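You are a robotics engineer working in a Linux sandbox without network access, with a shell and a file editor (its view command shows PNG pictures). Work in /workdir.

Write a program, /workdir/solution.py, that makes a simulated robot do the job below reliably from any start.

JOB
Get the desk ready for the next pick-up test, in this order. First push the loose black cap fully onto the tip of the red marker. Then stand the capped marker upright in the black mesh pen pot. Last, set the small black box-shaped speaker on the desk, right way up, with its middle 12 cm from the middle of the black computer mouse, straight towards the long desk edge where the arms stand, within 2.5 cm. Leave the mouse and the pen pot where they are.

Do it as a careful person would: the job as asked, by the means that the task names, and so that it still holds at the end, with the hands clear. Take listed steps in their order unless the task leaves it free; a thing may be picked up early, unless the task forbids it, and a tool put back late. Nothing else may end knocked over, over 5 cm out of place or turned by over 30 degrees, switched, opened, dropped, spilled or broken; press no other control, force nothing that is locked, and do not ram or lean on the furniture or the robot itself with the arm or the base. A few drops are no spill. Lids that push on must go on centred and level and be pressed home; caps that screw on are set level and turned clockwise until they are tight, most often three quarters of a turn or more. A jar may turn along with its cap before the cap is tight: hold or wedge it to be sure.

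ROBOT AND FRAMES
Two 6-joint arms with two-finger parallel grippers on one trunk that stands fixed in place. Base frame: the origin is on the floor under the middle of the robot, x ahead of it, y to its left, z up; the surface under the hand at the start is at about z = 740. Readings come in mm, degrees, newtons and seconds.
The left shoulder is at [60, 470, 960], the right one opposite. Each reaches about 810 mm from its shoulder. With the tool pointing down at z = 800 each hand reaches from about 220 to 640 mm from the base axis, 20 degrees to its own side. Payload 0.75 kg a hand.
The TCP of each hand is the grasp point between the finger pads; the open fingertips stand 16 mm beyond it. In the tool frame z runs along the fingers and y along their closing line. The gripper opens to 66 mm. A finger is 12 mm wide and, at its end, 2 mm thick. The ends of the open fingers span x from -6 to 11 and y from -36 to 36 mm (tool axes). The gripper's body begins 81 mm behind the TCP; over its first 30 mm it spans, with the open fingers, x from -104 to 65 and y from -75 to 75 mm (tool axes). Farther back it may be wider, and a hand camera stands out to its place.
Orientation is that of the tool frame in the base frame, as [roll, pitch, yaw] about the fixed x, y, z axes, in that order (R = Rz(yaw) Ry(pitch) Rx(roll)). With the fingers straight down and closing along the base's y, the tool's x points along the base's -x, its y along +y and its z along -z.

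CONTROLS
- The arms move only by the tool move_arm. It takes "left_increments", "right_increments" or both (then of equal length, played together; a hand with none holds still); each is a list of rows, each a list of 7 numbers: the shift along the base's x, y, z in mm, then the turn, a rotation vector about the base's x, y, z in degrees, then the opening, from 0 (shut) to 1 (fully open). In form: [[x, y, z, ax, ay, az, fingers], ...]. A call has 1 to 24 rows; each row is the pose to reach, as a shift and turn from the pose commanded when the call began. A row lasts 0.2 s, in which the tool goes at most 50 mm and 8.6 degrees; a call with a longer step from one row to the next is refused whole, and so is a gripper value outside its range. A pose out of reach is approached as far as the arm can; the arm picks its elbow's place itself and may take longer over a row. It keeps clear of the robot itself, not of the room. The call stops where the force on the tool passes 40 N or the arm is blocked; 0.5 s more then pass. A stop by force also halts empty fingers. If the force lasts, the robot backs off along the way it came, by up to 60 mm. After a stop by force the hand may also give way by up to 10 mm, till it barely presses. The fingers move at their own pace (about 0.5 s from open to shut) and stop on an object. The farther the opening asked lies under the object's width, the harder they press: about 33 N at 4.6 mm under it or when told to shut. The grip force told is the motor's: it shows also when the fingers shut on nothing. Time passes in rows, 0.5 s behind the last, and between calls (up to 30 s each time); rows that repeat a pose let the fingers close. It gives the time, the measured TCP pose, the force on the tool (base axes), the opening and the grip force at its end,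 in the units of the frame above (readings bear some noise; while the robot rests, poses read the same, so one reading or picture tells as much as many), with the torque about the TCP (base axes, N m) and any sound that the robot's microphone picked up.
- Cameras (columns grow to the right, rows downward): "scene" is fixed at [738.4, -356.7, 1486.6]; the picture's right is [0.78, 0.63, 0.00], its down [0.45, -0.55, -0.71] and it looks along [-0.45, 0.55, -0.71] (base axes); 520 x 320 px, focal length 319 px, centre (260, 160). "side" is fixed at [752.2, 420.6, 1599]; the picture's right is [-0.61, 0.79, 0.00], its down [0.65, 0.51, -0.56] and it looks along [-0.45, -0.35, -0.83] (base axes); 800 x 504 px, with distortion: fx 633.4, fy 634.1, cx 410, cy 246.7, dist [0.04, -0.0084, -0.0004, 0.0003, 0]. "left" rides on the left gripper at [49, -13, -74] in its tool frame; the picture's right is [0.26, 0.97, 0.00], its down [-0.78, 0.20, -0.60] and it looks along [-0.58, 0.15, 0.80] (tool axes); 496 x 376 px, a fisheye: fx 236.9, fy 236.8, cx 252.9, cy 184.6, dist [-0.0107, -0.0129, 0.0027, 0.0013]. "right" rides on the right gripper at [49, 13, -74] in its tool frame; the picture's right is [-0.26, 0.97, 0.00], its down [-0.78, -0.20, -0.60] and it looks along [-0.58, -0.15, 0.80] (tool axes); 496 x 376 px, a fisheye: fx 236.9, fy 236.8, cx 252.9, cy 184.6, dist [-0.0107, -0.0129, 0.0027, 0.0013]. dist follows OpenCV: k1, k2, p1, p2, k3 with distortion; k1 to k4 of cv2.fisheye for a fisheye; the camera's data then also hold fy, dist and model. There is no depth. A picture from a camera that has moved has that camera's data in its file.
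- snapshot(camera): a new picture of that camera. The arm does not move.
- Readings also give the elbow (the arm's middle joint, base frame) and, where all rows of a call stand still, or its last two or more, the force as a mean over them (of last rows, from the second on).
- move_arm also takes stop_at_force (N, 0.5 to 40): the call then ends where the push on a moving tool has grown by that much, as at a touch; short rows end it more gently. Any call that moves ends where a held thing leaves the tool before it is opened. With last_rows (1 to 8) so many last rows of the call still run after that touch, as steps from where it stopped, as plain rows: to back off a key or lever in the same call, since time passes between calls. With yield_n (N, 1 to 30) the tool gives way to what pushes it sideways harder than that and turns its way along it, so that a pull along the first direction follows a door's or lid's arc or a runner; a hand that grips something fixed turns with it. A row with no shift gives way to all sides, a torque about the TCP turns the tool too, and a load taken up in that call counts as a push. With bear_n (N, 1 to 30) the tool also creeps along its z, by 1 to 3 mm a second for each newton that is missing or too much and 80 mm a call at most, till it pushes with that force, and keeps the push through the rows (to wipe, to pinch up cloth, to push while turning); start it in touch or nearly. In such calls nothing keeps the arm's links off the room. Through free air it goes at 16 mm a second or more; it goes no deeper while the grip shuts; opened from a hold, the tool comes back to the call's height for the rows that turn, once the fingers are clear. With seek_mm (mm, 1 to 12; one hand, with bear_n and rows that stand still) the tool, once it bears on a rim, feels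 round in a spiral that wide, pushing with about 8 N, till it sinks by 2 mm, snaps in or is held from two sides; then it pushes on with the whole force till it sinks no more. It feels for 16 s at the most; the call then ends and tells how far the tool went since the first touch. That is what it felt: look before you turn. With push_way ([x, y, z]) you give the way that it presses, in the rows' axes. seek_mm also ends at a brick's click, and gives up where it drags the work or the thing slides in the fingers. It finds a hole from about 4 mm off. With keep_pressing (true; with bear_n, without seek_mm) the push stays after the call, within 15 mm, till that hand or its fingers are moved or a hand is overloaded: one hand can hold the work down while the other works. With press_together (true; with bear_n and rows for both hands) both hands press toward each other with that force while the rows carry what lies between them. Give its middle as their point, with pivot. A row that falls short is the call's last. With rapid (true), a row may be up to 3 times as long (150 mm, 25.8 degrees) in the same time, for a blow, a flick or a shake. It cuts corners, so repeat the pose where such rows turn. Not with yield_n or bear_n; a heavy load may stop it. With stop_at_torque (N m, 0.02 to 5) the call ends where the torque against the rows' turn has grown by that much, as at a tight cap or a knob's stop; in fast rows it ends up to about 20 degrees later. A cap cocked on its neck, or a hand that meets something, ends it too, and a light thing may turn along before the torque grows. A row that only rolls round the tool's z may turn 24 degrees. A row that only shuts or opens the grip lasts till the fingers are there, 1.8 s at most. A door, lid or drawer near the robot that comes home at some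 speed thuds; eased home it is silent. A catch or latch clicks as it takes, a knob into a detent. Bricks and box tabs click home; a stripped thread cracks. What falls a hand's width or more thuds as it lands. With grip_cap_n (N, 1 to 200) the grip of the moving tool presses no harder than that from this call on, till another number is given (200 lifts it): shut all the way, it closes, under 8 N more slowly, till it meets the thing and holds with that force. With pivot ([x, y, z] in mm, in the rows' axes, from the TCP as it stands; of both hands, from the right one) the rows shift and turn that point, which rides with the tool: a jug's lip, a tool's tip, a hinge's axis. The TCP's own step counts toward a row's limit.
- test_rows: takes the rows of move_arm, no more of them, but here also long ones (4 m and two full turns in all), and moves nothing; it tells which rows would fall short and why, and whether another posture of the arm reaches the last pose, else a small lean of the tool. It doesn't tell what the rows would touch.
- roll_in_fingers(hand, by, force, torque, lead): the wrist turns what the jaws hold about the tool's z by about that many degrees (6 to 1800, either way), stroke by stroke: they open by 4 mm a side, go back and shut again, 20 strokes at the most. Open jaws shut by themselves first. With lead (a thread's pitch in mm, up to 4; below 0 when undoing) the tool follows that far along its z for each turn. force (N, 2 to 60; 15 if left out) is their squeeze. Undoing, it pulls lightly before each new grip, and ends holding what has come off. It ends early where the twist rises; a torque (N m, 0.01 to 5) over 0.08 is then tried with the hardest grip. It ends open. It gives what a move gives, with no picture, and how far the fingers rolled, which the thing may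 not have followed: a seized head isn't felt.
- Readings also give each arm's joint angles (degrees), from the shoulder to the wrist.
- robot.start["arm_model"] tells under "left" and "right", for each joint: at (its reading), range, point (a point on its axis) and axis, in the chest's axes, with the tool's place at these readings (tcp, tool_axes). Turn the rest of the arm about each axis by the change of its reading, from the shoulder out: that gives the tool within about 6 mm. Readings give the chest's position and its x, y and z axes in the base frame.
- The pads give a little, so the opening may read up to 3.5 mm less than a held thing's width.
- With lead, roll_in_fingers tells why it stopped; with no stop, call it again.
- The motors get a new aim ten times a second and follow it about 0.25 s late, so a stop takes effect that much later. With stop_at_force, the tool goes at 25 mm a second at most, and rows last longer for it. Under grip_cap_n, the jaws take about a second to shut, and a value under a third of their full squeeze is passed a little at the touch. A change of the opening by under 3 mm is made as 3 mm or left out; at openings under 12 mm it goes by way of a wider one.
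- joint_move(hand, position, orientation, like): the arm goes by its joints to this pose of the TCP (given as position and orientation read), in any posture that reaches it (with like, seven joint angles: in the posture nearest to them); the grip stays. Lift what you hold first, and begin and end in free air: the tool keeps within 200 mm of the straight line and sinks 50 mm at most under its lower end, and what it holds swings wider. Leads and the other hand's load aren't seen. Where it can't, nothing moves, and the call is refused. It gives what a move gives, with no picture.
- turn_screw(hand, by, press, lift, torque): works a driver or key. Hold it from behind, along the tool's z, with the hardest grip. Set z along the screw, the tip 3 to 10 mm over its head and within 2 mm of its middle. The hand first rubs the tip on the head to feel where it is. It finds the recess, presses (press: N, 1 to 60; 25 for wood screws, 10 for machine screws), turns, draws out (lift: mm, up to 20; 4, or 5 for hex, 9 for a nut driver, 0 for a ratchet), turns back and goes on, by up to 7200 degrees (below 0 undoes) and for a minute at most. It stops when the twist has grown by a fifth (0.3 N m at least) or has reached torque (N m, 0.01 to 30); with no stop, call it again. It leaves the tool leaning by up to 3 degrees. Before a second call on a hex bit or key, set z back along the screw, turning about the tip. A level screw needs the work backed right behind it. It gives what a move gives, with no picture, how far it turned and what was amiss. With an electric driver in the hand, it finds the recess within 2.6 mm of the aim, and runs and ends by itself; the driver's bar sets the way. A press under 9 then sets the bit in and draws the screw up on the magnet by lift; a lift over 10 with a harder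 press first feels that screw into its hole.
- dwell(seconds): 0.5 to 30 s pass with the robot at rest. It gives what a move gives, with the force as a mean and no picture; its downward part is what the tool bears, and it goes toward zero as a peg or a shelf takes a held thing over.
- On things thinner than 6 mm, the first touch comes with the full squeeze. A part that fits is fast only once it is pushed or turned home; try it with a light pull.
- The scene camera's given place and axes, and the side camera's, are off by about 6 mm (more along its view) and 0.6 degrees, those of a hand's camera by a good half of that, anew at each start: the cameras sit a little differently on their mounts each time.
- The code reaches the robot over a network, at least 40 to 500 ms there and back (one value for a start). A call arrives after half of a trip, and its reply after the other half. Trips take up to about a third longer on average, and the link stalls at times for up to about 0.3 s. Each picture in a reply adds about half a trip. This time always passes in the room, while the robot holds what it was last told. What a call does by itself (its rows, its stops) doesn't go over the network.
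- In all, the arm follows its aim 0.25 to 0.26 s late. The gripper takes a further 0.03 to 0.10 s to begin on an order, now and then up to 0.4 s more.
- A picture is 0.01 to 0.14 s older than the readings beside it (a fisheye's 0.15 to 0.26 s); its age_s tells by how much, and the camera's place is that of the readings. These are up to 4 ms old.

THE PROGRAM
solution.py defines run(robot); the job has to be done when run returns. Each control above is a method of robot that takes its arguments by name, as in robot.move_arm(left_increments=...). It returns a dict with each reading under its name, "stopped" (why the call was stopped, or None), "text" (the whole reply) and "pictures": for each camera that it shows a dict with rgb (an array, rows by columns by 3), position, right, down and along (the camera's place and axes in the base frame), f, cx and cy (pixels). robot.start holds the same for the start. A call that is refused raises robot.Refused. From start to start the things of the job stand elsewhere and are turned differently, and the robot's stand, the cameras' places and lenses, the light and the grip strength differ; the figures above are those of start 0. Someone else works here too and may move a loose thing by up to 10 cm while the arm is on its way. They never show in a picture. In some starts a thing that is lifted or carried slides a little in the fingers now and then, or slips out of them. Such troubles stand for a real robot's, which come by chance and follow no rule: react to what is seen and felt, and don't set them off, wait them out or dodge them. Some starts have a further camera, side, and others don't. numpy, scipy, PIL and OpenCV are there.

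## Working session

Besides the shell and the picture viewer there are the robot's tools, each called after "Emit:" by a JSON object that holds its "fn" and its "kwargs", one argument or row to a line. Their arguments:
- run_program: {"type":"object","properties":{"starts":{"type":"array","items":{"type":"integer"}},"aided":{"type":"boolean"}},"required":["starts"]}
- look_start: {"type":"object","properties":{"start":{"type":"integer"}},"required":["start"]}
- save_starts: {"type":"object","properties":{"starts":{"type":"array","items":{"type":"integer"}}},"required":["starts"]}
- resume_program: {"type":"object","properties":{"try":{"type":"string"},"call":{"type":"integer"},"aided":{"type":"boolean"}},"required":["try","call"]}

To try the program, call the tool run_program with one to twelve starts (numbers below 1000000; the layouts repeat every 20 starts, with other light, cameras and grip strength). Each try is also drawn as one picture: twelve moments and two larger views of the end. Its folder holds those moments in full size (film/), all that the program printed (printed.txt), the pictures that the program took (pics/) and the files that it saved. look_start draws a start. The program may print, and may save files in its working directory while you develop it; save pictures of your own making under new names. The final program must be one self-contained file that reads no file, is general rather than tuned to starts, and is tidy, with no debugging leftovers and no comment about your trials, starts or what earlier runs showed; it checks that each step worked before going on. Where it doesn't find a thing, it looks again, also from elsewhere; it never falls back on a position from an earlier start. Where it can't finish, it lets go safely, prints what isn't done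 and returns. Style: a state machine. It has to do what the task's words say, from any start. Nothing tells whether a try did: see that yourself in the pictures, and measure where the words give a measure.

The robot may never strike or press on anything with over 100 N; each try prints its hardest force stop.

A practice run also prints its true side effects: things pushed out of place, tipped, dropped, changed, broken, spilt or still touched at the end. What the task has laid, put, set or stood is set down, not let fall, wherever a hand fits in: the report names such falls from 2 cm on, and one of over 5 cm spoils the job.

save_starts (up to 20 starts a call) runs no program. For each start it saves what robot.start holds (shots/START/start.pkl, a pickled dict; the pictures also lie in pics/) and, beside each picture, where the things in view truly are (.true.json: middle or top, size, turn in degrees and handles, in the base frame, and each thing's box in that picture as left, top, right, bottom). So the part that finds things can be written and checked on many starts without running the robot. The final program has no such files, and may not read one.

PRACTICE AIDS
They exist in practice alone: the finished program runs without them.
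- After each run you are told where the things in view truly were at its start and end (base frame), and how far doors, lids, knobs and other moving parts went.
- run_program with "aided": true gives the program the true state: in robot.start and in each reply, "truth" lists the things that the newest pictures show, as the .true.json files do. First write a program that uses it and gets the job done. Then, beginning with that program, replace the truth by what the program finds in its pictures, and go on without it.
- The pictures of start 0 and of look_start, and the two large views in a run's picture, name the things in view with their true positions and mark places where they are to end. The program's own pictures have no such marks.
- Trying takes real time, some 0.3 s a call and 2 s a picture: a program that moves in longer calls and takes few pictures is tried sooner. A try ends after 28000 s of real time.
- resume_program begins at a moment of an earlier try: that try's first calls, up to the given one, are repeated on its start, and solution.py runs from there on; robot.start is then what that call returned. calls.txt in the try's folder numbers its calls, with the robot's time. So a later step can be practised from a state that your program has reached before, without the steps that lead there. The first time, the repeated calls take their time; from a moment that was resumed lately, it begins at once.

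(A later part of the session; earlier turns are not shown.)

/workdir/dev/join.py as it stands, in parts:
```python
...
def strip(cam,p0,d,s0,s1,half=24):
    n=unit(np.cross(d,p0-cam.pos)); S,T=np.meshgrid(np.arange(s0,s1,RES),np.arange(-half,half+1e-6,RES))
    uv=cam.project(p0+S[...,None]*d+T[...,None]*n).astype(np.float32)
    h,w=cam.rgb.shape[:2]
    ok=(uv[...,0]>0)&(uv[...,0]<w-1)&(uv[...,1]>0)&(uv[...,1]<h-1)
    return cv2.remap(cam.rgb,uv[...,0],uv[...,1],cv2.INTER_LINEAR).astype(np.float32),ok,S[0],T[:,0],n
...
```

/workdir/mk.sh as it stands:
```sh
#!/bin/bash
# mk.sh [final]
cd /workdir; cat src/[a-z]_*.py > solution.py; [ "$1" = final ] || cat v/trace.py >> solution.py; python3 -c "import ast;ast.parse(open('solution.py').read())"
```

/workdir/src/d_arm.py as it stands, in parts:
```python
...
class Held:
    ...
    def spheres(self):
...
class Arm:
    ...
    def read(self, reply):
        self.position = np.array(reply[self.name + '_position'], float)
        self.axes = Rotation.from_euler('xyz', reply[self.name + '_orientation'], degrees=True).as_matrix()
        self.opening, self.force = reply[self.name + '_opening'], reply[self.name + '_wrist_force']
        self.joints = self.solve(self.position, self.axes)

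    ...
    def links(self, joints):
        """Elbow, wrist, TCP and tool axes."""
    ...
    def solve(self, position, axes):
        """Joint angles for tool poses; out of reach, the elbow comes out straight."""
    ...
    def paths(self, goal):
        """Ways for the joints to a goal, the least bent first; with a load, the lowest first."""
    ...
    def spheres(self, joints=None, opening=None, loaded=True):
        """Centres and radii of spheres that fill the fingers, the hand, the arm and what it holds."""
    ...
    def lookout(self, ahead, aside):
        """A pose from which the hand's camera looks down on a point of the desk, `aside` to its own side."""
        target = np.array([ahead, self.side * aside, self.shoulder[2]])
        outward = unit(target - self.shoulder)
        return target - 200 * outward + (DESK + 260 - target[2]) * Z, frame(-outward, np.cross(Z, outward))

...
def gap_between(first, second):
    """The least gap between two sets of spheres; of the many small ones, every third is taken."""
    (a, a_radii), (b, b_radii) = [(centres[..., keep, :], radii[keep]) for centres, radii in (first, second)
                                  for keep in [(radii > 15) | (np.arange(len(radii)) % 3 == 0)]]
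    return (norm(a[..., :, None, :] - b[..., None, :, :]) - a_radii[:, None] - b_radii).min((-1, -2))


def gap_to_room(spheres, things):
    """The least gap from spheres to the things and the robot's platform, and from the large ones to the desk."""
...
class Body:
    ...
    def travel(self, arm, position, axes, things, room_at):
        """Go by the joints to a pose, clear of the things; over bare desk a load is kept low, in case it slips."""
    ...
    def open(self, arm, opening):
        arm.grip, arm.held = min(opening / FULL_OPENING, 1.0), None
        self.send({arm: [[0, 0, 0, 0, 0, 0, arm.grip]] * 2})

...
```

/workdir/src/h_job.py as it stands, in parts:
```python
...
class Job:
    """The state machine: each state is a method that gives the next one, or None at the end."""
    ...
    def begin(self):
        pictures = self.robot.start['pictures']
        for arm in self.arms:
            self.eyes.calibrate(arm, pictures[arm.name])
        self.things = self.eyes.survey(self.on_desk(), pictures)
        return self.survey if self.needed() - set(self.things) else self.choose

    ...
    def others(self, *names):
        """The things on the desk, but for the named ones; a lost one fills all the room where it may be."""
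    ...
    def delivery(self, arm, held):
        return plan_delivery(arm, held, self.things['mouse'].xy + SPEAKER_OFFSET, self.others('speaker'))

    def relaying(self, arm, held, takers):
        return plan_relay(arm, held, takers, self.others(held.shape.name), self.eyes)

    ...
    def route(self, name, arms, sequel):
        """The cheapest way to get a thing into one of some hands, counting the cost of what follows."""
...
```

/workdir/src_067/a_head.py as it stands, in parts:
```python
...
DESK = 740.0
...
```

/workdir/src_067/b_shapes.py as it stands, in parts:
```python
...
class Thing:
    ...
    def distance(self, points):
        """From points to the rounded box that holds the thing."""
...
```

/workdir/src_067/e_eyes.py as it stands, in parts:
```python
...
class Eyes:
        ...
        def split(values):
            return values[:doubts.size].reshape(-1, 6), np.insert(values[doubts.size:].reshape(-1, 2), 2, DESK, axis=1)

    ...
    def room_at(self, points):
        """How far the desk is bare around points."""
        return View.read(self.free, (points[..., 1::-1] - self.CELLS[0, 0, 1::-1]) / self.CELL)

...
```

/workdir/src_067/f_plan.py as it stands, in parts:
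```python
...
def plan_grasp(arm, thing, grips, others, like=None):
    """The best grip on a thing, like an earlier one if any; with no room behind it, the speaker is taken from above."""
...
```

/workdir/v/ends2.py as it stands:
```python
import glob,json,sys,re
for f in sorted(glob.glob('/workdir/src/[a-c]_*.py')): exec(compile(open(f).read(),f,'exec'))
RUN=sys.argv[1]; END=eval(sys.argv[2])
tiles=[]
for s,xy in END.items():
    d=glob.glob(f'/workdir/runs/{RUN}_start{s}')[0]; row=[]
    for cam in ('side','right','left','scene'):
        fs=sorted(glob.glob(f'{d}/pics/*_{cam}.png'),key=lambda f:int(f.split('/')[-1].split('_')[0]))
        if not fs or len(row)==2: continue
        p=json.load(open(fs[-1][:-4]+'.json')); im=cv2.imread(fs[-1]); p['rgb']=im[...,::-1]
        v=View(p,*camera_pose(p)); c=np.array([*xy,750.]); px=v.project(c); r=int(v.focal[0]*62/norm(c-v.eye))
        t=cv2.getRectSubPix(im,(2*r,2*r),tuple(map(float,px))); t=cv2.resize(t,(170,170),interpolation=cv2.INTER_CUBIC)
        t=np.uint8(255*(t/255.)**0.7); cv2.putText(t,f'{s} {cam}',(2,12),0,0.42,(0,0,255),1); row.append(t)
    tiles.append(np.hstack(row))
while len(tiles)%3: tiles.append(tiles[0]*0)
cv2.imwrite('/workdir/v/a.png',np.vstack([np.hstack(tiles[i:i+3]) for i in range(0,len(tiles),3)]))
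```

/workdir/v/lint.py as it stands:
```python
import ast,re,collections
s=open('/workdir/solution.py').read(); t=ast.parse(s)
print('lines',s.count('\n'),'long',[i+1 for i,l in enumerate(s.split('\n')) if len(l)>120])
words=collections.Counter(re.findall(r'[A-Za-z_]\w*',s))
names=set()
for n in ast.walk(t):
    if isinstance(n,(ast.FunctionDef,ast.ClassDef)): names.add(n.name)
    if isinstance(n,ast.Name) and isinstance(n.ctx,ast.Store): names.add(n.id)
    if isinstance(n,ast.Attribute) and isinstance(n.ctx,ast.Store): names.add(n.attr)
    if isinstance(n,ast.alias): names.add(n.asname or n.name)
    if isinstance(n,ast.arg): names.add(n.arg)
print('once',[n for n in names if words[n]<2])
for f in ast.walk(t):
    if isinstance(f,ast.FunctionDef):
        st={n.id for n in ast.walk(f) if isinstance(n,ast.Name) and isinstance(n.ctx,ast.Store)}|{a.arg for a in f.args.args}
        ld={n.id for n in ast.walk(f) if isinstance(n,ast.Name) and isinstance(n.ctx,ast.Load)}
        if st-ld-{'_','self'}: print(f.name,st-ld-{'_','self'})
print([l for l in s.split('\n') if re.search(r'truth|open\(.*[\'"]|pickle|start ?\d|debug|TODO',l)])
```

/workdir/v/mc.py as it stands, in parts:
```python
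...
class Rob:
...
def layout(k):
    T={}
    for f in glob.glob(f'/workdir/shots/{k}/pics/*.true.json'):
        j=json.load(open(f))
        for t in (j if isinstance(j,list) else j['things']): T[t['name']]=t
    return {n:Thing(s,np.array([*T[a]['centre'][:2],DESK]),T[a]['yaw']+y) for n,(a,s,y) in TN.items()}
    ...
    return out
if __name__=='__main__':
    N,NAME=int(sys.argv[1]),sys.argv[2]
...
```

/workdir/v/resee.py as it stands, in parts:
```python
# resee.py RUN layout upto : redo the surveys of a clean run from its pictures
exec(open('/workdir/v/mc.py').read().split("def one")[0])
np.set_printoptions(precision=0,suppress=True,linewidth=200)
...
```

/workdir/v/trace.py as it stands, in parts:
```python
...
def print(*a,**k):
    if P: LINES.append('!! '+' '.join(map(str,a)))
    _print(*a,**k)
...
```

```bash
cd /workdir && cat > v/low.py <<'E'
# how high is the speaker carried in each layout, and what rules the lower ways out
exec(open('/workdir/v/mc.py').read().split("def one")[0])
np.set_printoptions(precision=0,suppress=True,linewidth=200)
def put(arm,p,a): arm.position,arm.axes=p,a; arm.joints=arm.solve(p,a)
def one(k):
    J=Job(Rob(k)); J.begin(); th=layout(k); th.pop('marker'); th.pop('cap'); J.things=th; J.stood=J.capped=True
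    r=J.route('speaker',J.arms,lambda a,h:J.delivery(a,h).cost); arm=r.arm
    put(J.body.other(arm),*J.body.other(arm).lookout(480,330))
    pose=plan_grasp(arm,th['speaker'],r.grips,J.others('speaker')); put(arm,pose.position+25*Z,pose.axes); arm.held=pose.held; arm.grip=0; arm.opening=34
    sp=J.things.pop('speaker')
    goal=J.relaying(arm,arm.held,r.takers) if r.takers else J.delivery(arm,arm.held)
    out=[]; J.body.follow=lambda a,p:out.append(p)
    J.body.travel(arm,goal.position+30*Z,goal.axes,J.others(),J.eyes.room_at)
    z=arm.links(out[0])[2][:,2]-goal.position[2]
    s=f"{k} {arm.name} relay {bool(r.takers)} spk {sp.xy} mouse {th['mouse'].xy} pot {th['pot'].xy} max {z.max():.0f}"
    if z.max()>55:
        other=J.body.other(arm).spheres(); P=arm.paths(arm.solve(goal.position+30*Z,goal.axes)); s+=f' paths {len(P)}'
        for path in P[:40]:
            zz=(arm.links(path)[2][:,2]-goal.position[2]).max()
            if zz>min(z.max()-5,75): continue
            sph=arm.spheres(np.vstack([arm.joints,path]),34)
            floor=DESK-np.clip(J.eyes.room_at(sph[0])-10,0,14)
            G={t.shape.name:(t.distance(sph[0])-sph[1]).min(-1) for t in J.others()}; G['room']=gap_to_room(sph,[]); G['floor']=(sph[0][...,2]-sph[1]-floor).min(-1); G['other']=gap_between(sph,other)
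            gaps=np.min(list(G.values()),0); st=np.arange(len(gaps)); need=np.minimum(35,np.minimum(gaps[0]+3*st,gaps[-1]+3*st[::-1])-4); i=np.argmin(gaps-need)
            s+=f"\n     z{zz:.0f} {min(G,key=lambda n:G[n][i])} gap {gaps[i]:.0f}/{need[i]:.0f} at {i}/{len(gaps)}"
    return s
if __name__=='__main__':
    with Pool(2) as p:
        for s in p.map(one,range(20)):
            L=s.split('\n'); print(L[0],' |'.join(x.strip() for x in sorted(L[1:],key=lambda l:-eval(l.split('gap ')[1].split(' at')[0].replace('/','-')))[:3]))
E
time python3 v/low.py
```

```text
0 left relay False spk [591. 209.] mouse [556. -44.] pot [360. 299.] max 30 
1 left relay False spk [646. 113.] mouse [505. -84.] pot [437.  79.] max 185 paths 43 z64 pot gap -9/35 at 7/12 |z30 pot gap -13/35 at 7/12 |z44 pot gap -13/35 at 7/12
2 left relay False spk [608. 171.] mouse [ 468. -105.] pot [408. 158.] max 123 paths 48 z63 mouse gap 13/35 at 11/14 |z30 mouse gap 2/35 at 10/14 |z43 mouse gap 2/35 at 11/14
3 left relay True spk [645.  99.] mouse [ 637. -137.] pot [324. 212.] max 30 
4 left relay False spk [510. 162.] mouse [677.  41.] pot [325.  84.] max 30 
5 right relay False spk [578.   1.] mouse [ 640. -104.] pot [375.  90.] max 44 
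6 left relay False spk [495. 214.] mouse [641. -59.] pot [291. 280.] max 30 
7 left relay False spk [521. 143.] mouse [ 452. -123.] pot [355. 294.] max 30 
8 left relay False spk [600. 151.] mouse [ 503. -149.] pot [333. 244.] max 30 
9 right relay False spk [570. -69.] mouse [ 617. -145.] pot [267.  40.] max 30 
10 right relay False spk [571.   5.] mouse [ 429. -190.] pot [330.  43.] max 124 paths 69 z64 mouse gap 23/35 at 23/28 |z44 mouse gap 15/35 at 22/28 |z30 mouse gap 10/35 at 22/28
11 right relay False spk [463.  53.] mouse [ 423. -187.] pot [310. 211.] max 44 
12 left relay False spk [554. 105.] mouse [604. -85.] pot [320. 239.] max 30 
13 left relay False spk [674. 130.] mouse [665. -48.] pot [452. 180.] max 64 paths 35 z44 mouse gap 30/35 at 7/10 |z30 mouse gap 24/35 at 7/10 |z30 mouse gap 19/35 at 7/10
14 right relay False spk [490. 101.] mouse [ 476. -202.] pot [297.  88.] max 44 
15 left relay False spk [452. 123.] mouse [ 553. -145.] pot [328. 128.] max 89 paths 54 z64 mouse gap 33/35 at 14/17 |z44 mouse gap 28/35 at 14/17 |z30 mouse gap 23/35 at 13/17
16 right relay False spk [451.  61.] mouse [679. -36.] pot [398. 265.] max 30 
17 left relay True spk [640.  74.] mouse [ 615. -205.] pot [284. 133.] max 44 
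18 left relay False spk [632.  80.] mouse [ 467. -124.] pot [405.  29.] max 184 paths 41 z64 pot gap -21/31 at 7/13 |z44 pot gap -30/31 at 7/13 |z64 pot gap -37/34 at 6/13
19 left relay False spk [483. 158.] mouse [ 561. -104.] pot [392. 183.] max 188 paths 48 z64 pot gap 10/35 at 5/27 |z44 pot gap 0/35 at 6/27 |z30 pot gap -2/35 at 7/27
real	1m17.460s
user	2m18.329s
sys	0m0.478s
```

```bash
cd /workdir && ./mk.sh final && cmp solution.py cand_071.py && python3 v/lint.py && grep -n "open(\|pickle\|truth\|import" solution.py | head -20
```

```text
lines 1966 long []
once []
[]
5:from collections import Counter
6:from copy import copy
7:from dataclasses import dataclass, field, replace
9:import cv2
10:import numpy as np
11:from scipy.ndimage import map_coordinates
12:from scipy.optimize import least_squares
13:from scipy.spatial.transform import Rotation
859:    def open(self, arm, opening):
1493:        self.body.open(capper, 30)
1668:        body.open(holder, 40)
1869:                body.open(arm, 19)
1881:            body.open(arm, grips.opening)
1918:        body.open(arm, opening)
1927:        body.open(arm, arm.opening + 13)
```

Emit:
{"fn": "run_program", "kwargs": {
  "starts": [436,437,438,439,440,441,442,443,444,445,446,447]
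}}

```text
start 436: the program ran to its end; ended at 555 s after 304 calls; force stops 0; side effects: none; picture: runs/072_start436/film.png
truly, at the start (base frame, mm): red marker middle [463.0, 0.0, 746.0], turned -90.0 degrees; pen pot middle [398.0, 265.0, 789.0], turned 84.0 degrees; small speaker middle [451.0, 61.0, 750.0], turned 46.0 degrees; desk top [645.0, -350.0, 740.0], turned -90.0 degrees; computer mouse middle [679.0, -36.0, 760.0], turned -89.0 degrees; mouse mat middle [570.0, 320.0, 742.0], turned -87.0 degrees; red marker cap middle [550.0, -20.0, 765.0], turned -90.0 degrees
truly, at the end (base frame, mm): red marker middle [393.0, 243.0, 807.0], turned -97.0 degrees; pen pot middle [398.0, 265.0, 789.0], turned 84.0 degrees; small speaker middle [557.0, -42.0, 750.0], turned 60.0 degrees; desk top [645.0, -350.0, 740.0], turned -90.0 degrees; computer mouse middle [679.0, -36.0, 760.0], turned -89.0 degrees; red marker cap middle [392.0, 232.0, 856.0], turned -121.0 degrees; mouse mat middle [570.0, 320.0, 742.0], turned -87.0 degrees; small usb plug middle [642.0, -362.0, 772.0], turned -2.0 degrees
truly, parts that move: main mouse button turns from 0 (shut) to 2 (open) degrees: -0 at the start, -0 to -0 on the way, -0 at the end; menu mouse button turns from 0 (shut) to 2 (open) degrees: -0 at the start, -0 to -0 on the way, -0 at the end; scroll wheel turns from 0 (shut) to 360 (open) degrees: -0 at the start, -0 to -0 on the way, -0 at the end; back arrow key slides from 0 (shut) to 2 (open) mm: -0 at the start, -0 to -0 on the way, -0 at the end; down arrow key slides from 0 (shut) to 2 (open) mm: -0 at the start, -0 to -0 on the way, -0 at the end; second alt key slides from 0 (shut) to 2 (open) mm: -0 at the start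, -0 to -0 on the way, -0 at the end; second ctrl key slides from 0 (shut) to 2 (open) mm: -0 at the start, -0 to -0 on the way, -0 at the end; board power socket slides from 0 (shut) to 0 (open) mm: 0 at the start, 0 to 0 on the way, 0 at the end
The desk is ready.

start 437: the program ran to its end; ended at 673 s after 328 calls; force stops 0; side effects: none; picture: runs/072_start437/film.png
truly, at the start (base frame, mm): red marker middle [413.0, -50.0, 746.0], turned -90.0 degrees; pen pot middle [284.0, 133.0, 789.0], turned -39.0 degrees; small speaker middle [640.0, 74.0, 750.0], turned -74.0 degrees; desk top [595.0, -400.0, 740.0], turned -90.0 degrees; computer mouse middle [615.0, -205.0, 760.0], turned -89.0 degrees; red marker cap middle [500.0, -70.0, 765.0], turned -90.0 degrees; mouse mat middle [520.0, 270.0, 742.0], turned -87.0 degrees; main mouse button middle [641.0, -192.0, 763.0], turned to -0.0 degrees (shut 0.0, open 2.0); scroll wheel middle [646.0, -204.0, 761.0], turned to -0.0 degrees (shut 0.0, open 360.0); menu mouse button middle [645.0, -217.0, 762.0], turned to -0.0 degrees (shut 0.0, open 2.0)
truly, at the end (base frame, mm): red marker middle [263.0, 120.0, 807.0], turned -136.0 degrees; pen pot middle [284.0, 133.0, 789.0], turned -39.0 degrees; small speaker middle [497.0, -203.0, 750.0], turned -39.0 degrees; desk top [595.0, -400.0, 740.0], turned -90.0 degrees; computer mouse middle [615.0, -205.0, 760.0], turned -89.0 degrees; red marker cap middle [257.0, 114.0, 857.0], turned -31.0 degrees; mouse mat middle [520.0, 270.0, 742.0], turned -87.0 degrees; small usb plug middle [592.0, -412.0, 772.0], turned -2.0 degrees; main mouse button middle [641.0, -192.0, 763.0], turned to -0.0 degrees (shut 0.0, open 2.0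); menu mouse button middle [645.0, -217.0, 762.0], turned to -0.0 degrees (shut 0.0, open 2.0); scroll wheel middle [646.0, -204.0, 761.0], turned to -0.0 degrees (shut 0.0, open 360.0); usb cable middle [665.0, -285.0, 747.0]; round power plug middle [645.0, -434.0, 774.0], turned -2.0 degrees; board power socket middle [645.0, -450.0, 774.0], slid to 0.0 (shut 0.0, open 0.0); seventh lead plug middle [626.0, -488.0, 785.0], turned -92.0 degrees; eighth lead plug middle [619.0, -500.0, 785.0], turned -92.0 degrees
truly, parts that move: main mouse button turns from 0 (shut) to 2 (open) degrees: -0 at the start, -0 to -0 on the way, -0 at the end; scroll wheel turns from 0 (shut) to 360 (open) degrees: -0 at the start, -0 to -0 on the way, -0 at the end; menu mouse button turns from 0 (shut) to 2 (open) degrees: -0 at the start, -0 to -0 on the way, -0 at the end; back arrow key slides from 0 (shut) to 2 (open) mm: -0 at the start, -0 to -0 on the way, -0 at the end; second alt key slides from 0 (shut) to 2 (open) mm: -0 at the start, -0 to -0 on the way, -0 at the end; space key slides from 0 (shut) to 2 (open) mm: -0 at the start, -0 to -0 on the way, -0 at the end; down arrow key slides from 0 (shut) to 2 (open) mm: -0 at the start, -0 to -0 on the way, -0 at the end; second ctrl key slides from 0 (shut) to 2 (open) mm: -0 at the start, -0 to -0 on the way, -0 at the end
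fetch_parts: moved meanwhile: marker
The desk is ready.

start 438: the program ran to its end; ended at 616 s after 305 calls; force stops 0; side effects: none; picture: runs/072_start438/film.png
truly, at the start (base frame, mm): red marker middle [413.0, -50.0, 746.0], turned -90.0 degrees; pen pot middle [405.0, 29.0, 789.0], turned -83.0 degrees; small speaker middle [632.0, 80.0, 750.0], turned 54.0 degrees; desk top [595.0, -400.0, 740.0], turned -90.0 degrees; computer mouse middle [467.0, -124.0, 760.0], turned -89.0 degrees; menu mouse button middle [497.0, -136.0, 762.0], turned to -0.0 degrees (shut 0.0, open 2.0); scroll wheel middle [498.0, -123.0, 761.0], turned to -0.0 degrees (shut 0.0, open 360.0); main mouse button middle [493.0, -111.0, 763.0], turned to -0.0 degrees (shut 0.0, open 2.0); red marker cap middle [500.0, -70.0, 765.0], turned -90.0 degrees; small usb plug middle [592.0, -412.0, 772.0], turned -2.0 degrees; mouse mat middle [520.0, 270.0, 742.0], turned -87.0 degrees; usb cable middle [665.0, -285.0, 747.0]; round power plug middle [645.0, -434.0, 774.0], turned -2.0 degrees; board power socket middle [645.0, -450.0, 774.0], slid to 0.0 (shut 0.0, open 0.0); green circuit board middle [626.0, -493.0, 769.0], turned -92.0 degrees
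truly, at the end (base frame, mm): red marker middle [397.0, 6.0, 807.0], turned -94.0 degrees; pen pot middle [405.0, 29.0, 789.0], turned -83.0 degrees; small speaker middle [346.0, -129.0, 750.0], turned 49.0 degrees; desk top [595.0, -400.0, 740.0], turned -90.0 degrees; computer mouse middle [467.0, -124.0, 760.0], turned -89.0 degrees; red marker cap middle [391.0, -1.0, 856.0], turned -82.0 degrees; menu mouse button middle [497.0, -136.0, 762.0], turned to -0.0 degrees (shut 0.0, open 2.0); scroll wheel middle [498.0, -123.0, 761.0], turned to -0.0 degrees (shut 0.0, open 360.0); main mouse button middle [493.0, -111.0, 763.0], turned to -0.0 degrees (shut 0.0, open 2.0); mouse mat middle [520.0, 270.0, 742.0], turned -87.0 degrees; small usb plug middle [592.0, -412.0, 772.0], turned -2.0 degrees; usb cable middle [665.0, -285.0, 747.0]; round power plug middle [645.0, -434.0, 774.0], turned -2.0 degrees; board power socket middle [645.0, -450.0, 774.0], slid to 0.0 (shut 0.0, open 0.0); seventh lead plug middle [626.0, -489.0, 785.0], turned -92.0 degrees; eighth lead plug middle [618.0, -500.0, 785.0], turned -92.0 degrees
truly, parts that move: menu mouse button turns from 0 (shut) to 2 (open) degrees: -0 at the start, -0 to -0 on the way, -0 at the end; scroll wheel turns from 0 (shut) to 360 (open) degrees: -0 at the start, -0 to -0 on the way, -0 at the end; main mouse button turns from 0 (shut) to 2 (open) degrees: -0 at the start, -0 to -0 on the way, -0 at the end; board power socket slides from 0 (shut) to 0 (open) mm: 0 at the start, 0 to 0 on the way, 0 at the end; board usb socket slides from 0 (shut) to 0 (open) mm: 0 at the start, 0 to 0 on the way, 0 at the end; second charger bay slides from 0 (shut) to 0 (open) mm: -0 at the start, -0 to -0 on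 the way, -0 at the end; first charger bay slides from 0 (shut) to 0 (open) mm: -0 at the start, -0 to -0 on the way, -0 at the end; down arrow key slides from 0 (shut) to 2 (open) mm: -0 at the start, -0 to -0 on the way, -0 at the end
fetch_parts: moved meanwhile: marker
The desk is ready.

start 439: the program ran to its end; ended at 1419 s after 768 calls; force stops 0; side effects: none; picture: runs/072_start439/film.png
truly, at the start (base frame, mm): red marker middle [463.0, 0.0, 746.0], turned -90.0 degrees; pen pot middle [392.0, 183.0, 789.0], turned -180.0 degrees; small speaker middle [483.0, 158.0, 750.0], turned -125.0 degrees; desk top [645.0, -350.0, 740.0], turned -90.0 degrees; computer mouse middle [561.0, -103.0, 760.0], turned -89.0 degrees; red marker cap middle [550.0, -20.0, 765.0], turned -90.0 degrees; main mouse button middle [587.0, -90.0, 763.0], turned to -0.0 degrees (shut 0.0, open 2.0); menu mouse button middle [591.0, -115.0, 762.0], turned to -0.0 degrees (shut 0.0, open 2.0); scroll wheel middle [592.0, -102.0, 761.0], turned to -0.0 degrees (shut 0.0, open 360.0); mouse mat middle [570.0, 320.0, 742.0], turned -87.0 degrees
truly, at the end (base frame, mm): red marker middle [383.0, 161.0, 807.0], turned -115.0 degrees; pen pot middle [392.0, 183.0, 789.0], turned -180.0 degrees; small speaker middle [436.0, -96.0, 750.0], turned -18.0 degrees; desk top [645.0, -350.0, 740.0], turned -90.0 degrees; computer mouse middle [561.0, -103.0, 760.0], turned -89.0 degrees; red marker cap middle [379.0, 153.0, 856.0], turned -133.0 degrees; mouse mat middle [570.0, 320.0, 742.0], turned -87.0 degrees; menu mouse button middle [591.0, -115.0, 762.0], turned to -0.0 degrees (shut 0.0, open 2.0); scroll wheel middle [592.0, -102.0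, 761.0], turned to -0.0 degrees (shut 0.0, open 360.0); main mouse button middle [587.0, -90.0, 763.0], turned to -0.0 degrees (shut 0.0, open 2.0); small usb plug middle [642.0, -362.0, 772.0], turned -2.0 degrees
truly, parts that move: main mouse button turns from 0 (shut) to 2 (open) degrees: -0 at the start, -0 to -0 on the way, -0 at the end; menu mouse button turns from 0 (shut) to 2 (open) degrees: -0 at the start, -0 to -0 on the way, -0 at the end; scroll wheel turns from 0 (shut) to 360 (open) degrees: -0 at the start, -0 to -0 on the way, -0 at the end; space key slides from 0 (shut) to 2 (open) mm: -0 at the start, -0 to -0 on the way, -0 at the end; second shift key slides from 0 (shut) to 2 (open) mm: -0 at the start, -0 to -0 on the way, -0 at the end; alt key slides from 0 (shut) to 2 (open) mm: -0 at the start, -0 to -0 on the way, -0 at the end; menu key slides from 0 (shut) to 2 (open) mm: -0 at the start, -0 to -0 on the way, -0 at the end; n key slides from 0 (shut) to 2 (open) mm: -0 at the start, -0 to -0 on the way, -0 at the end
place_speaker: the speaker has slipped out of the left hand
pass_on: the speaker has slipped out of the right hand
turn_speaker: the fingers have not closed properly on the speaker
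turn_speaker: the fingers have not closed properly on the speaker
turn_speaker: the fingers have not closed properly on the speaker
turn_speaker: the fingers have not closed properly on the speaker
turn_speaker: the fingers have not closed properly on the speaker
turn_speaker: the fingers have not closed properly on the speaker
The desk is ready.

start 440: the program ran to its end; ended at 381 s after 239 calls; force stops 0; side effects: none; picture: runs/072_start440/film.png
truly, at the start (base frame, mm): red marker middle [463.0, 50.0, 746.0], turned -90.0 degrees; pen pot middle [360.0, 299.0, 789.0], turned -23.0 degrees; small speaker middle [591.0, 209.0, 750.0], turned 121.0 degrees; desk top [645.0, -300.0, 740.0], turned -90.0 degrees; computer mouse middle [556.0, -44.0, 760.0], turned -89.0 degrees; red marker cap middle [550.0, 30.0, 765.0], turned -90.0 degrees; main mouse button middle [582.0, -30.0, 763.0], turned to -0.0 degrees (shut 0.0, open 2.0); menu mouse button middle [586.0, -55.0, 762.0], turned to -0.0 degrees (shut 0.0, open 2.0); scroll wheel middle [587.0, -42.0, 761.0], turned to -0.0 degrees (shut 0.0, open 360.0); mouse mat middle [570.0, 370.0, 742.0], turned -87.0 degrees
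truly, at the end (base frame, mm): red marker middle [378.0, 315.0, 807.0], turned 40.0 degrees; pen pot middle [360.0, 299.0, 789.0], turned -23.0 degrees; small speaker middle [438.0, -43.0, 750.0], turned 127.0 degrees; desk top [645.0, -300.0, 740.0], turned -90.0 degrees; computer mouse middle [556.0, -44.0, 760.0], turned -89.0 degrees; red marker cap middle [385.0, 320.0, 856.0], turned 14.0 degrees; mouse mat middle [570.0, 370.0, 742.0], turned -87.0 degrees; menu mouse button middle [586.0, -55.0, 762.0], turned to -0.0 degrees (shut 0.0, open 2.0); small usb plug middle [642.0, -312.0, 772.0], turned -2.0 degrees; scroll wheel middle [587.0, -42.0, 761.0], turned to -0.0 degrees (shut 0.0, open 360.0); main mouse button middle [582.0, -30.0, 763.0], turned to -0.0 degrees (shut 0.0, open 2.0); round power plug middle [695.0, -334.0, 774.0], turned -2.0 degrees; green circuit board middle [676.0, -393.0, 769.0], turned -92.0 degrees; first signal lead middle [584.0, -520.0, 779.0]; first lead plug middle [556.0, -526.0, 756.0], turned -70.0 degrees; wide tape strip middle [600.0, -476.0, 740.0], turned -90.0 degrees
truly, parts that move: main mouse button turns from 0 (shut) to 2 (open) degrees: -0 at the start, -0 to -0 on the way, -0 at the end; menu mouse button turns from 0 (shut) to 2 (open) degrees: -0 at the start, -0 to -0 on the way, -0 at the end; scroll wheel turns from 0 (shut) to 360 (open) degrees: -0 at the start, -0 to -0 on the way, -0 at the end; back arrow key slides from 0 (shut) to 2 (open) mm: -0 at the start, -0 to -0 on the way, -0 at the end; down arrow key slides from 0 (shut) to 2 (open) mm: -0 at the start, -0 to -0 on the way, -0 at the end; second alt key slides from 0 (shut) to 2 (open) mm: -0 at the start, -0 to -0 on the way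, -0 at the end; second ctrl key slides from 0 (shut) to 2 (open) mm: -0 at the start, -0 to -0 on the way, -0 at the end; space key slides from 0 (shut) to 2 (open) mm: -0 at the start, -0 to -0 on the way, -0 at the end
The desk is ready.

start 441: the program ran to its end; ended at 859 s after 477 calls; force stops 0; side effects: none; picture: runs/072_start441/film.png
truly, at the start (base frame, mm): red marker middle [413.0, 0.0, 746.0], turned -90.0 degrees; pen pot middle [437.0, 79.0, 789.0], turned 167.0 degrees; small speaker middle [646.0, 113.0, 750.0], turned 170.0 degrees; desk top [595.0, -350.0, 740.0], turned -90.0 degrees; computer mouse middle [505.0, -84.0, 760.0], turned -89.0 degrees; red marker cap middle [500.0, -20.0, 765.0], turned -90.0 degrees; main mouse button middle [531.0, -71.0, 763.0], turned to -0.0 degrees (shut 0.0, open 2.0); menu mouse button middle [535.0, -96.0, 762.0], turned to -0.0 degrees (shut 0.0, open 2.0); scroll wheel middle [536.0, -83.0, 761.0], turned to -0.0 degrees (shut 0.0, open 360.0)
truly, at the end (base frame, mm): red marker middle [424.0, 59.0, 807.0], turned -121.0 degrees; pen pot middle [437.0, 79.0, 789.0], turned 167.0 degrees; small speaker middle [385.0, -88.0, 750.0], turned 162.0 degrees; desk top [595.0, -350.0, 740.0], turned -90.0 degrees; computer mouse middle [505.0, -84.0, 760.0], turned -89.0 degrees; red marker cap middle [420.0, 52.0, 857.0], turned -118.0 degrees; mouse mat middle [520.0, 320.0, 742.0], turned -87.0 degrees; menu mouse button middle [535.0, -96.0, 762.0], turned to -0.0 degrees (shut 0.0, open 2.0); scroll wheel middle [536.0, -83.0, 761.0], turned to -0.0 degrees (shut 0.0, open 360.0); main mouse button middle [531.0, -71.0, 763.0], turned to -0.0 degrees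 (shut 0.0, open 2.0); small usb plug middle [592.0, -362.0, 772.0], turned -2.0 degrees; board usb socket middle [591.0, -399.0, 772.0], slid to 0.0 (shut 0.0, open 0.0); round power plug middle [645.0, -384.0, 774.0], turned -2.0 degrees; eighth lead plug middle [618.0, -450.0, 785.0], turned -92.0 degrees; usb cable middle [665.0, -235.0, 747.0]; board power socket middle [645.0, -400.0, 774.0], slid to 0.0 (shut 0.0, open 0.0)
truly, parts that move: main mouse button turns from 0 (shut) to 2 (open) degrees: -0 at the start, -0 to -0 on the way, -0 at the end; menu mouse button turns from 0 (shut) to 2 (open) degrees: -0 at the start, -0 to -0 on the way, -0 at the end; scroll wheel turns from 0 (shut) to 360 (open) degrees: -0 at the start, -0 to -0 on the way, -0 at the end; board usb socket slides from 0 (shut) to 0 (open) mm: 0 at the start, 0 to 0 on the way, 0 at the end; board power socket slides from 0 (shut) to 0 (open) mm: 0 at the start, 0 to 0 on the way, 0 at the end; down arrow key slides from 0 (shut) to 2 (open) mm: -0 at the start, -0 to -0 on the way, -0 at the end; forward arrow key slides from 0 (shut) to 2 (open) mm: -0 at the start, -0 to -0 on the way, -0 at the end; back arrow key slides from 0 (shut) to 2 (open) mm: -0 at the start, -0 to -0 on the way, -0 at the end
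The desk is ready.

start 442: the program ran to its end; ended at 485 s after 266 calls; force stops 0; side effects: none; picture: runs/072_start442/film.png
truly, at the start (base frame, mm): red marker middle [413.0, 50.0, 746.0], turned -90.0 degrees; pen pot middle [408.0, 158.0, 789.0], turned -68.0 degrees; small speaker middle [608.0, 171.0, 750.0], turned 144.0 degrees; desk top [595.0, -300.0, 740.0], turned -90.0 degrees; computer mouse middle [468.0, -105.0, 760.0], turned -89.0 degrees; main mouse button middle [494.0, -92.0, 763.0], turned to -0.0 degrees (shut 0.0, open 2.0); scroll wheel middle [499.0, -104.0, 761.0], turned to -0.0 degrees (shut 0.0, open 360.0); menu mouse button middle [498.0, -117.0, 762.0], turned to -0.0 degrees (shut 0.0, open 2.0); red marker cap middle [500.0, 30.0, 765.0], turned -90.0 degrees; mouse mat middle [520.0, 370.0, 742.0], turned -87.0 degrees
truly, at the end (base frame, mm): red marker middle [362.0, 66.0, 807.0], turned -109.0 degrees; pen pot middle [369.0, 87.0, 789.0], turned -69.0 degrees; small speaker middle [350.0, -106.0, 750.0], turned 123.0 degrees; desk top [595.0, -300.0, 740.0], turned -90.0 degrees; computer mouse middle [468.0, -105.0, 760.0], turned -89.0 degrees; red marker cap middle [358.0, 56.0, 856.0], turned -83.0 degrees; menu mouse button middle [498.0, -117.0, 762.0], turned to -0.0 degrees (shut 0.0, open 2.0); scroll wheel middle [499.0, -104.0, 761.0], turned to -0.0 degrees (shut 0.0, open 360.0); main mouse button middle [494.0, -92.0, 763.0], turned to -0.0 degrees (shut 0.0, open 2.0); small usb plug middle [592.0, -312.0, 772.0], turned -2.0 degrees; board usb socket middle [591.0, -349.0, 772.0], slid to 0.0 (shut 0.0, open 0.0); mouse mat middle [520.0, 370.0, 742.0], turned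 -87.0 degrees; round power plug middle [645.0, -334.0, 774.0], turned -2.0 degrees; green circuit board middle [626.0, -393.0, 769.0], turned -92.0 degrees; board power socket middle [645.0, -350.0, 774.0], slid to 0.0 (shut 0.0, open 0.0); first signal lead middle [534.0, -520.0, 779.0]
truly, parts that move: main mouse button turns from 0 (shut) to 2 (open) degrees: -0 at the start, -0 to -0 on the way, -0 at the end; scroll wheel turns from 0 (shut) to 360 (open) degrees: -0 at the start, -0 to -0 on the way, -0 at the end; menu mouse button turns from 0 (shut) to 2 (open) degrees: -0 at the start, -0 to -0 on the way, -0 at the end; board usb socket slides from 0 (shut) to 0 (open) mm: 0 at the start, 0 to 0 on the way, 0 at the end; back arrow key slides from 0 (shut) to 2 (open) mm: -0 at the start, -0 to -0 on the way, -0 at the end; down arrow key slides from 0 (shut) to 2 (open) mm: -0 at the start, -0 to -0 on the way, -0 at the end; second alt key slides from 0 (shut) to 2 (open) mm: -0 at the start, -0 to -0 on the way, -0 at the end; second ctrl key slides from 0 (shut) to 2 (open) mm: -0 at the start, -0 to -0 on the way, -0 at the end
fetch_parts: moved meanwhile: pot
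The desk is ready.

start 443: the program ran to its end; ended at 486 s after 298 calls; force stops 0; side effects: none; picture: runs/072_start443/film.png
truly, at the start (base frame, mm): red marker middle [413.0, 0.0, 746.0], turned -90.0 degrees; pen pot middle [324.0, 212.0, 789.0], turned 33.0 degrees; small speaker middle [645.0, 99.0, 750.0], turned -97.0 degrees; desk top [595.0, -350.0, 740.0], turned -90.0 degrees; computer mouse middle [637.0, -137.0, 760.0], turned -89.0 degrees; red marker cap middle [500.0, -20.0, 765.0], turned -90.0 degrees; mouse mat middle [520.0, 320.0, 742.0], turned -87.0 degrees
truly, at the end (base frame, mm): red marker middle [319.0, 201.0, 807.0], turned -112.0 degrees; pen pot middle [324.0, 212.0, 789.0], turned 34.0 degrees; small speaker middle [514.0, -134.0, 750.0], turned -140.0 degrees; desk top [595.0, -350.0, 740.0], turned -90.0 degrees; computer mouse middle [637.0, -137.0, 760.0], turned -89.0 degrees; red marker cap middle [319.0, 201.0, 857.0], turned -173.0 degrees; mouse mat middle [520.0, 320.0, 742.0], turned -87.0 degrees; small usb plug middle [592.0, -362.0, 772.0], turned -2.0 degrees; round power plug middle [645.0, -384.0, 774.0], turned -2.0 degrees; seventh lead plug middle [626.0, -438.0, 785.0], turned -92.0 degrees; eighth lead plug middle [619.0, -450.0, 785.0], turned -92.0 degrees; usb cable middle [665.0, -235.0, 747.0]; board power socket middle [645.0, -400.0, 774.0], slid to 0.0 (shut 0.0, open 0.0); menu mouse button middle [667.0, -149.0, 762.0], turned to -0.0 degrees (shut 0.0, open 2.0); green circuit board middle [626.0, -443.0, 769.0], turned -92.0 degrees; main mouse button middle [663.0, -124.0, 763.0], turned to -0.0 degrees (shut 0.0, open 2.0)
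truly, parts that move: main mouse button turns from 0 (shut) to 2 (open) degrees: -0 at the start, -0 to -0 on the way, -0 at the end; scroll wheel turns from 0 (shut) to 360 (open) degrees: -0 at the start, -0 to -0 on the way, -0 at the end; menu mouse button turns from 0 (shut) to 2 (open) degrees: -0 at the start, -0 to -0 on the way, -0 at the end; back arrow key slides from 0 (shut) to 2 (open) mm: -0 at the start, -0 to -0 on the way, -0 at the end; second alt key slides from 0 (shut) to 2 (open) mm: -0 at the start, -0 to -0 on the way, -0 at the end; down arrow key slides from 0 (shut) to 2 (open) mm: -0 at the start, -0 to -0 on the way, -0 at the end; second ctrl key slides from 0 (shut) to 2 (open) mm: -0 at the start, -0 to -0 on the way, -0 at the end; board power socket slides from 0 (shut) to 0 (open) mm: 0 at the start, 0 to 0 on the way, 0 at the end
The desk is ready.

start 444: the program ran to its end; ended at 602 s after 321 calls; force stops 0; side effects: none; picture: runs/072_start444/film.png
truly, at the start (base frame, mm): red marker middle [463.0, 50.0, 746.0], turned -90.0 degrees; pen pot middle [325.0, 84.0, 789.0], turned 171.0 degrees; small speaker middle [510.0, 162.0, 750.0], turned 103.0 degrees; desk top [645.0, -300.0, 740.0], turned -90.0 degrees; computer mouse middle [677.0, 41.0, 760.0], turned -89.0 degrees; red marker cap middle [550.0, 30.0, 765.0], turned -90.0 degrees
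truly, at the end (base frame, mm): red marker middle [311.0, 64.0, 807.0], turned -124.0 degrees; pen pot middle [325.0, 84.0, 789.0], turned 171.0 degrees; small speaker middle [557.0, 41.0, 750.0], turned 139.0 degrees; desk top [645.0, -300.0, 740.0], turned -90.0 degrees; computer mouse middle [677.0, 41.0, 760.0], turned -89.0 degrees; red marker cap middle [306.0, 57.0, 856.0], turned -146.0 degrees; mouse mat middle [570.0, 370.0, 742.0], turned -87.0 degrees; small usb plug middle [642.0, -312.0, 772.0], turned -2.0 degrees; eighth lead plug middle [669.0, -400.0, 785.0], turned -92.0 degrees; first signal lead middle [584.0, -520.0, 779.0]; first lead plug middle [556.0, -526.0, 756.0], turned -70.0 degrees; green circuit board middle [676.0, -393.0, 769.0], turned -92.0 degrees; round power plug middle [695.0, -334.0, 774.0], turned -2.0 degrees; wide tape strip middle [601.0, -476.0, 740.0], turned -90.0 degrees; board power socket middle [695.0, -350.0, 774.0], slid to 0.0 (shut 0.0, open 0.0); small chip middle [569.0, -526.0, 751.0], turned -70.0 degrees
truly, parts that move: left carton flap turns from 180 (shut) to 0 (open) degrees: -0 at the start, -0 to -0 on the way, -0 at the end; main mouse button turns from 0 (shut) to 2 (open) degrees: -0 at the start, -0 to -0 on the way, -0 at the end; scroll wheel turns from 0 (shut) to 360 (open) degrees: -0 at the start, -0 to -0 on the way, -0 at the end; menu mouse button turns from 0 (shut) to 2 (open) degrees: -0 at the start, -0 to -0 on the way, -0 at the end; back arrow key slides from 0 (shut) to 2 (open) mm: -0 at the start, -0 to -0 on the way, -0 at the end; second alt key slides from 0 (shut) to 2 (open) mm: -0 at the start, -0 to -0 on the way, -0 at the end; space key slides from 0 (shut) to 2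 (open) mm: -0 at the start, -0 to -0 on the way, -0 at the end; down arrow key slides from 0 (shut) to 2 (open) mm: -0 at the start, -0 to -0 on the way, -0 at the end
pass_on: the hand cannot get at the desk
The desk is ready.

start 445: the program ran to its end; ended at 587 s after 281 calls; force stops 0; side effects: none; picture: runs/072_start445/film.png
truly, at the start (base frame, mm): red marker middle [413.0, -50.0, 746.0], turned -90.0 degrees; pen pot middle [375.0, 90.0, 789.0], turned -26.0 degrees; small speaker middle [578.0, 1.0, 750.0], turned -27.0 degrees; desk top [595.0, -400.0, 740.0], turned -90.0 degrees; computer mouse middle [640.0, -103.0, 760.0], turned -89.0 degrees; red marker cap middle [500.0, -70.0, 765.0], turned -90.0 degrees; mouse mat middle [520.0, 270.0, 742.0], turned -87.0 degrees
truly, at the end (base frame, mm): red marker middle [368.0, 69.0, 807.0], turned -110.0 degrees; pen pot middle [375.0, 90.0, 789.0], turned -26.0 degrees; small speaker middle [513.0, -101.0, 750.0], turned -107.0 degrees; desk top [595.0, -400.0, 740.0], turned -90.0 degrees; computer mouse middle [640.0, -103.0, 760.0], turned -89.0 degrees; red marker cap middle [364.0, 58.0, 856.0], turned -129.0 degrees; mouse mat middle [520.0, 270.0, 742.0], turned -87.0 degrees; small usb plug middle [592.0, -412.0, 772.0], turned -2.0 degrees; usb cable middle [665.0, -285.0, 747.0]; menu mouse button middle [670.0, -115.0, 762.0], turned to -0.0 degrees (shut 0.0, open 2.0); round power plug middle [645.0, -434.0, 774.0], turned -2.0 degrees; main mouse button middle [666.0, -90.0, 763.0], turned to -0.0 degrees (shut 0.0, open 2.0); scroll wheel middle [671.0, -102.0, 761.0], turned to -0.0 degrees (shut 0.0, open 360.0); board power socket middle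 [645.0, -450.0, 774.0], slid to 0.0 (shut 0.0, open 0.0)
truly, parts that move: main mouse button turns from 0 (shut) to 2 (open) degrees: -0 at the start, -0 to -0 on the way, -0 at the end; scroll wheel turns from 0 (shut) to 360 (open) degrees: -0 at the start, -0 to -0 on the way, -0 at the end; menu mouse button turns from 0 (shut) to 2 (open) degrees: -0 at the start, -0 to -0 on the way, -0 at the end; back arrow key slides from 0 (shut) to 2 (open) mm: -0 at the start, -0 to -0 on the way, -0 at the end; second alt key slides from 0 (shut) to 2 (open) mm: -0 at the start, -0 to -0 on the way, -0 at the end; down arrow key slides from 0 (shut) to 2 (open) mm: -0 at the start, -0 to -0 on the way, -0 at the end; second ctrl key slides from 0 (shut) to 2 (open) mm: -0 at the start, -0 to -0 on the way, -0 at the end; board power socket slides from 0 (shut) to 0 (open) mm: 0 at the start, 0 to 0 on the way, 0 at the end
The desk is ready.

start 446: the program ran to its end; ended at 526 s after 272 calls; force stops 0; side effects: none; picture: runs/072_start446/film.png
truly, at the start (base frame, mm): red marker middle [413.0, 50.0, 746.0], turned -90.0 degrees; pen pot middle [291.0, 280.0, 789.0], turned -48.0 degrees; small speaker middle [495.0, 214.0, 750.0], turned 103.0 degrees; desk top [595.0, -300.0, 740.0], turned -90.0 degrees; computer mouse middle [641.0, -58.0, 760.0], turned -89.0 degrees; red marker cap middle [500.0, 30.0, 765.0], turned -90.0 degrees; mouse mat middle [520.0, 370.0, 742.0], turned -87.0 degrees
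truly, at the end (base frame, mm): red marker middle [309.0, 295.0, 807.0], turned -134.0 degrees; pen pot middle [291.0, 280.0, 789.0], turned -48.0 degrees; small speaker middle [513.0, -55.0, 750.0], turned 59.0 degrees; desk top [595.0, -300.0, 740.0], turned -90.0 degrees; computer mouse middle [641.0, -58.0, 760.0], turned -89.0 degrees; red marker cap middle [316.0, 302.0, 856.0], turned -33.0 degrees; small usb plug middle [592.0, -312.0, 772.0], turned -2.0 degrees; mouse mat middle [520.0, 370.0, 742.0], turned -87.0 degrees; board usb socket middle [591.0, -349.0, 772.0], slid to 0.0 (shut 0.0, open 0.0); eighth lead plug middle [619.0, -400.0, 785.0], turned -92.0 degrees; round power plug middle [645.0, -334.0, 774.0], turned -2.0 degrees; green circuit board middle [626.0, -393.0, 769.0], turned -92.0 degrees; board power socket middle [645.0, -350.0, 774.0], slid to 0.0 (shut 0.0, open 0.0); first signal lead middle [534.0, -520.0, 779.0]; wide tape strip middle [551.0, -476.0, 740.0], turned -90.0 degrees; first lead plug middle [506.0, -526.0, 756.0], turned -70.0 degrees
truly, parts that move: main mouse button turns from 0 (shut) to 2 (open) degrees: -0 at the start, -0 to -0 on the way, -0 at the end; scroll wheel turns from 0 (shut) to 360 (open) degrees: -0 at the start, -0 to -0 on the way, -0 at the end; menu mouse button turns from 0 (shut) to 2 (open) degrees: -0 at the start, -0 to -0 on the way, -0 at the end; back arrow key slides from 0 (shut) to 2 (open) mm: -0 at the start, -0 to -0 on the way, -0 at the end; second alt key slides from 0 (shut) to 2 (open) mm: -0 at the start, -0 to -0 on the way, -0 at the end; down arrow key slides from 0 (shut) to 2 (open) mm: -0 at the start, -0 to -0 on the way, -0 at the end; second ctrl key slides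 from 0 (shut) to 2 (open) mm: -0 at the start, -0 to -0 on the way, -0 at the end; space key slides from 0 (shut) to 2 (open) mm: -0 at the start, -0 to -0 on the way, -0 at the end
fetch_speaker: the speaker has slipped out of the left hand
The desk is ready.

start 447: the program ran to its end; ended at 356 s after 232 calls; force stops 0; side effects: none; picture: runs/072_start447/film.png
truly, at the start (base frame, mm): red marker middle [413.0, 0.0, 746.0], turned -90.0 degrees; pen pot middle [355.0, 294.0, 789.0], turned 42.0 degrees; small speaker middle [521.0, 143.0, 750.0], turned 22.0 degrees; desk top [595.0, -350.0, 740.0], turned -90.0 degrees; computer mouse middle [452.0, -123.0, 760.0], turned -89.0 degrees; mouse mat middle [520.0, 320.0, 742.0], turned -87.0 degrees; main mouse button middle [478.0, -110.0, 763.0], turned to -0.0 degrees (shut 0.0, open 2.0); scroll wheel middle [483.0, -122.0, 761.0], turned to -0.0 degrees (shut 0.0, open 360.0); menu mouse button middle [482.0, -135.0, 762.0], turned to -0.0 degrees (shut 0.0, open 2.0); red marker cap middle [500.0, -20.0, 765.0], turned -90.0 degrees
truly, at the end (base frame, mm): red marker middle [348.0, 270.0, 807.0], turned -107.0 degrees; pen pot middle [355.0, 294.0, 789.0], turned 42.0 degrees; small speaker middle [331.0, -120.0, 750.0], turned -60.0 degrees; desk top [595.0, -350.0, 740.0], turned -90.0 degrees; computer mouse middle [452.0, -123.0, 760.0], turned -89.0 degrees; red marker cap middle [346.0, 262.0, 857.0], turned -124.0 degrees; menu mouse button middle [482.0, -135.0, 762.0], turned to -0.0 degrees (shut 0.0, open 2.0); scroll wheel middle [483.0, -122.0, 761.0], turned to -0.0 degrees (shut 0.0, open 360.0); main mouse button middle [478.0, -110.0,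 763.0], turned to -0.0 degrees (shut 0.0, open 2.0); mouse mat middle [520.0, 320.0, 742.0], turned -87.0 degrees; small usb plug middle [592.0, -362.0, 772.0], turned -2.0 degrees; seventh lead plug middle [626.0, -438.0, 785.0], turned -92.0 degrees; eighth lead plug middle [619.0, -450.0, 785.0], turned -92.0 degrees; usb cable middle [665.0, -235.0, 747.0]; board power socket middle [645.0, -400.0, 774.0], slid to 0.0 (shut 0.0, open 0.0); green circuit board middle [626.0, -443.0, 769.0], turned -92.0 degrees
truly, parts that move: main mouse button turns from 0 (shut) to 2 (open) degrees: -0 at the start, -0 to -0 on the way, -0 at the end; scroll wheel turns from 0 (shut) to 360 (open) degrees: -0 at the start, -0 to -0 on the way, -0 at the end; menu mouse button turns from 0 (shut) to 2 (open) degrees: -0 at the start, -0 to -0 on the way, -0 at the end; space key slides from 0 (shut) to 2 (open) mm: -0 at the start, -0 to -0 on the way, -0 at the end; second shift key slides from 0 (shut) to 2 (open) mm: -0 at the start, -0 to -0 on the way, -0 at the end; board usb socket slides from 0 (shut) to 0 (open) mm: 0 at the start, 0 to 0 on the way, 0 at the end; alt key slides from 0 (shut) to 2 (open) mm: -0 at the start, -0 to -0 on the way, -0 at the end; m key slides from 0 (shut) to 2 (open) mm: -0 at the start, -0 to -0 on the way, -0 at the end
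The desk is ready.
```

```bash
cd /workdir && cp solution.py keep_072.py && rm -rf src_072 && cp -r src src_072 && python3 v/ends2.py 072 "{436:(557,-42),437:(497,-203),438:(346,-129),439:(436,-96),440:(438,-43),441:(385,-88),442:(350,-106),443:(514,-134),444:(557,41),445:(513,-101),446:(513,-55),447:(331,-120)}"
```

```text
(no output)
```

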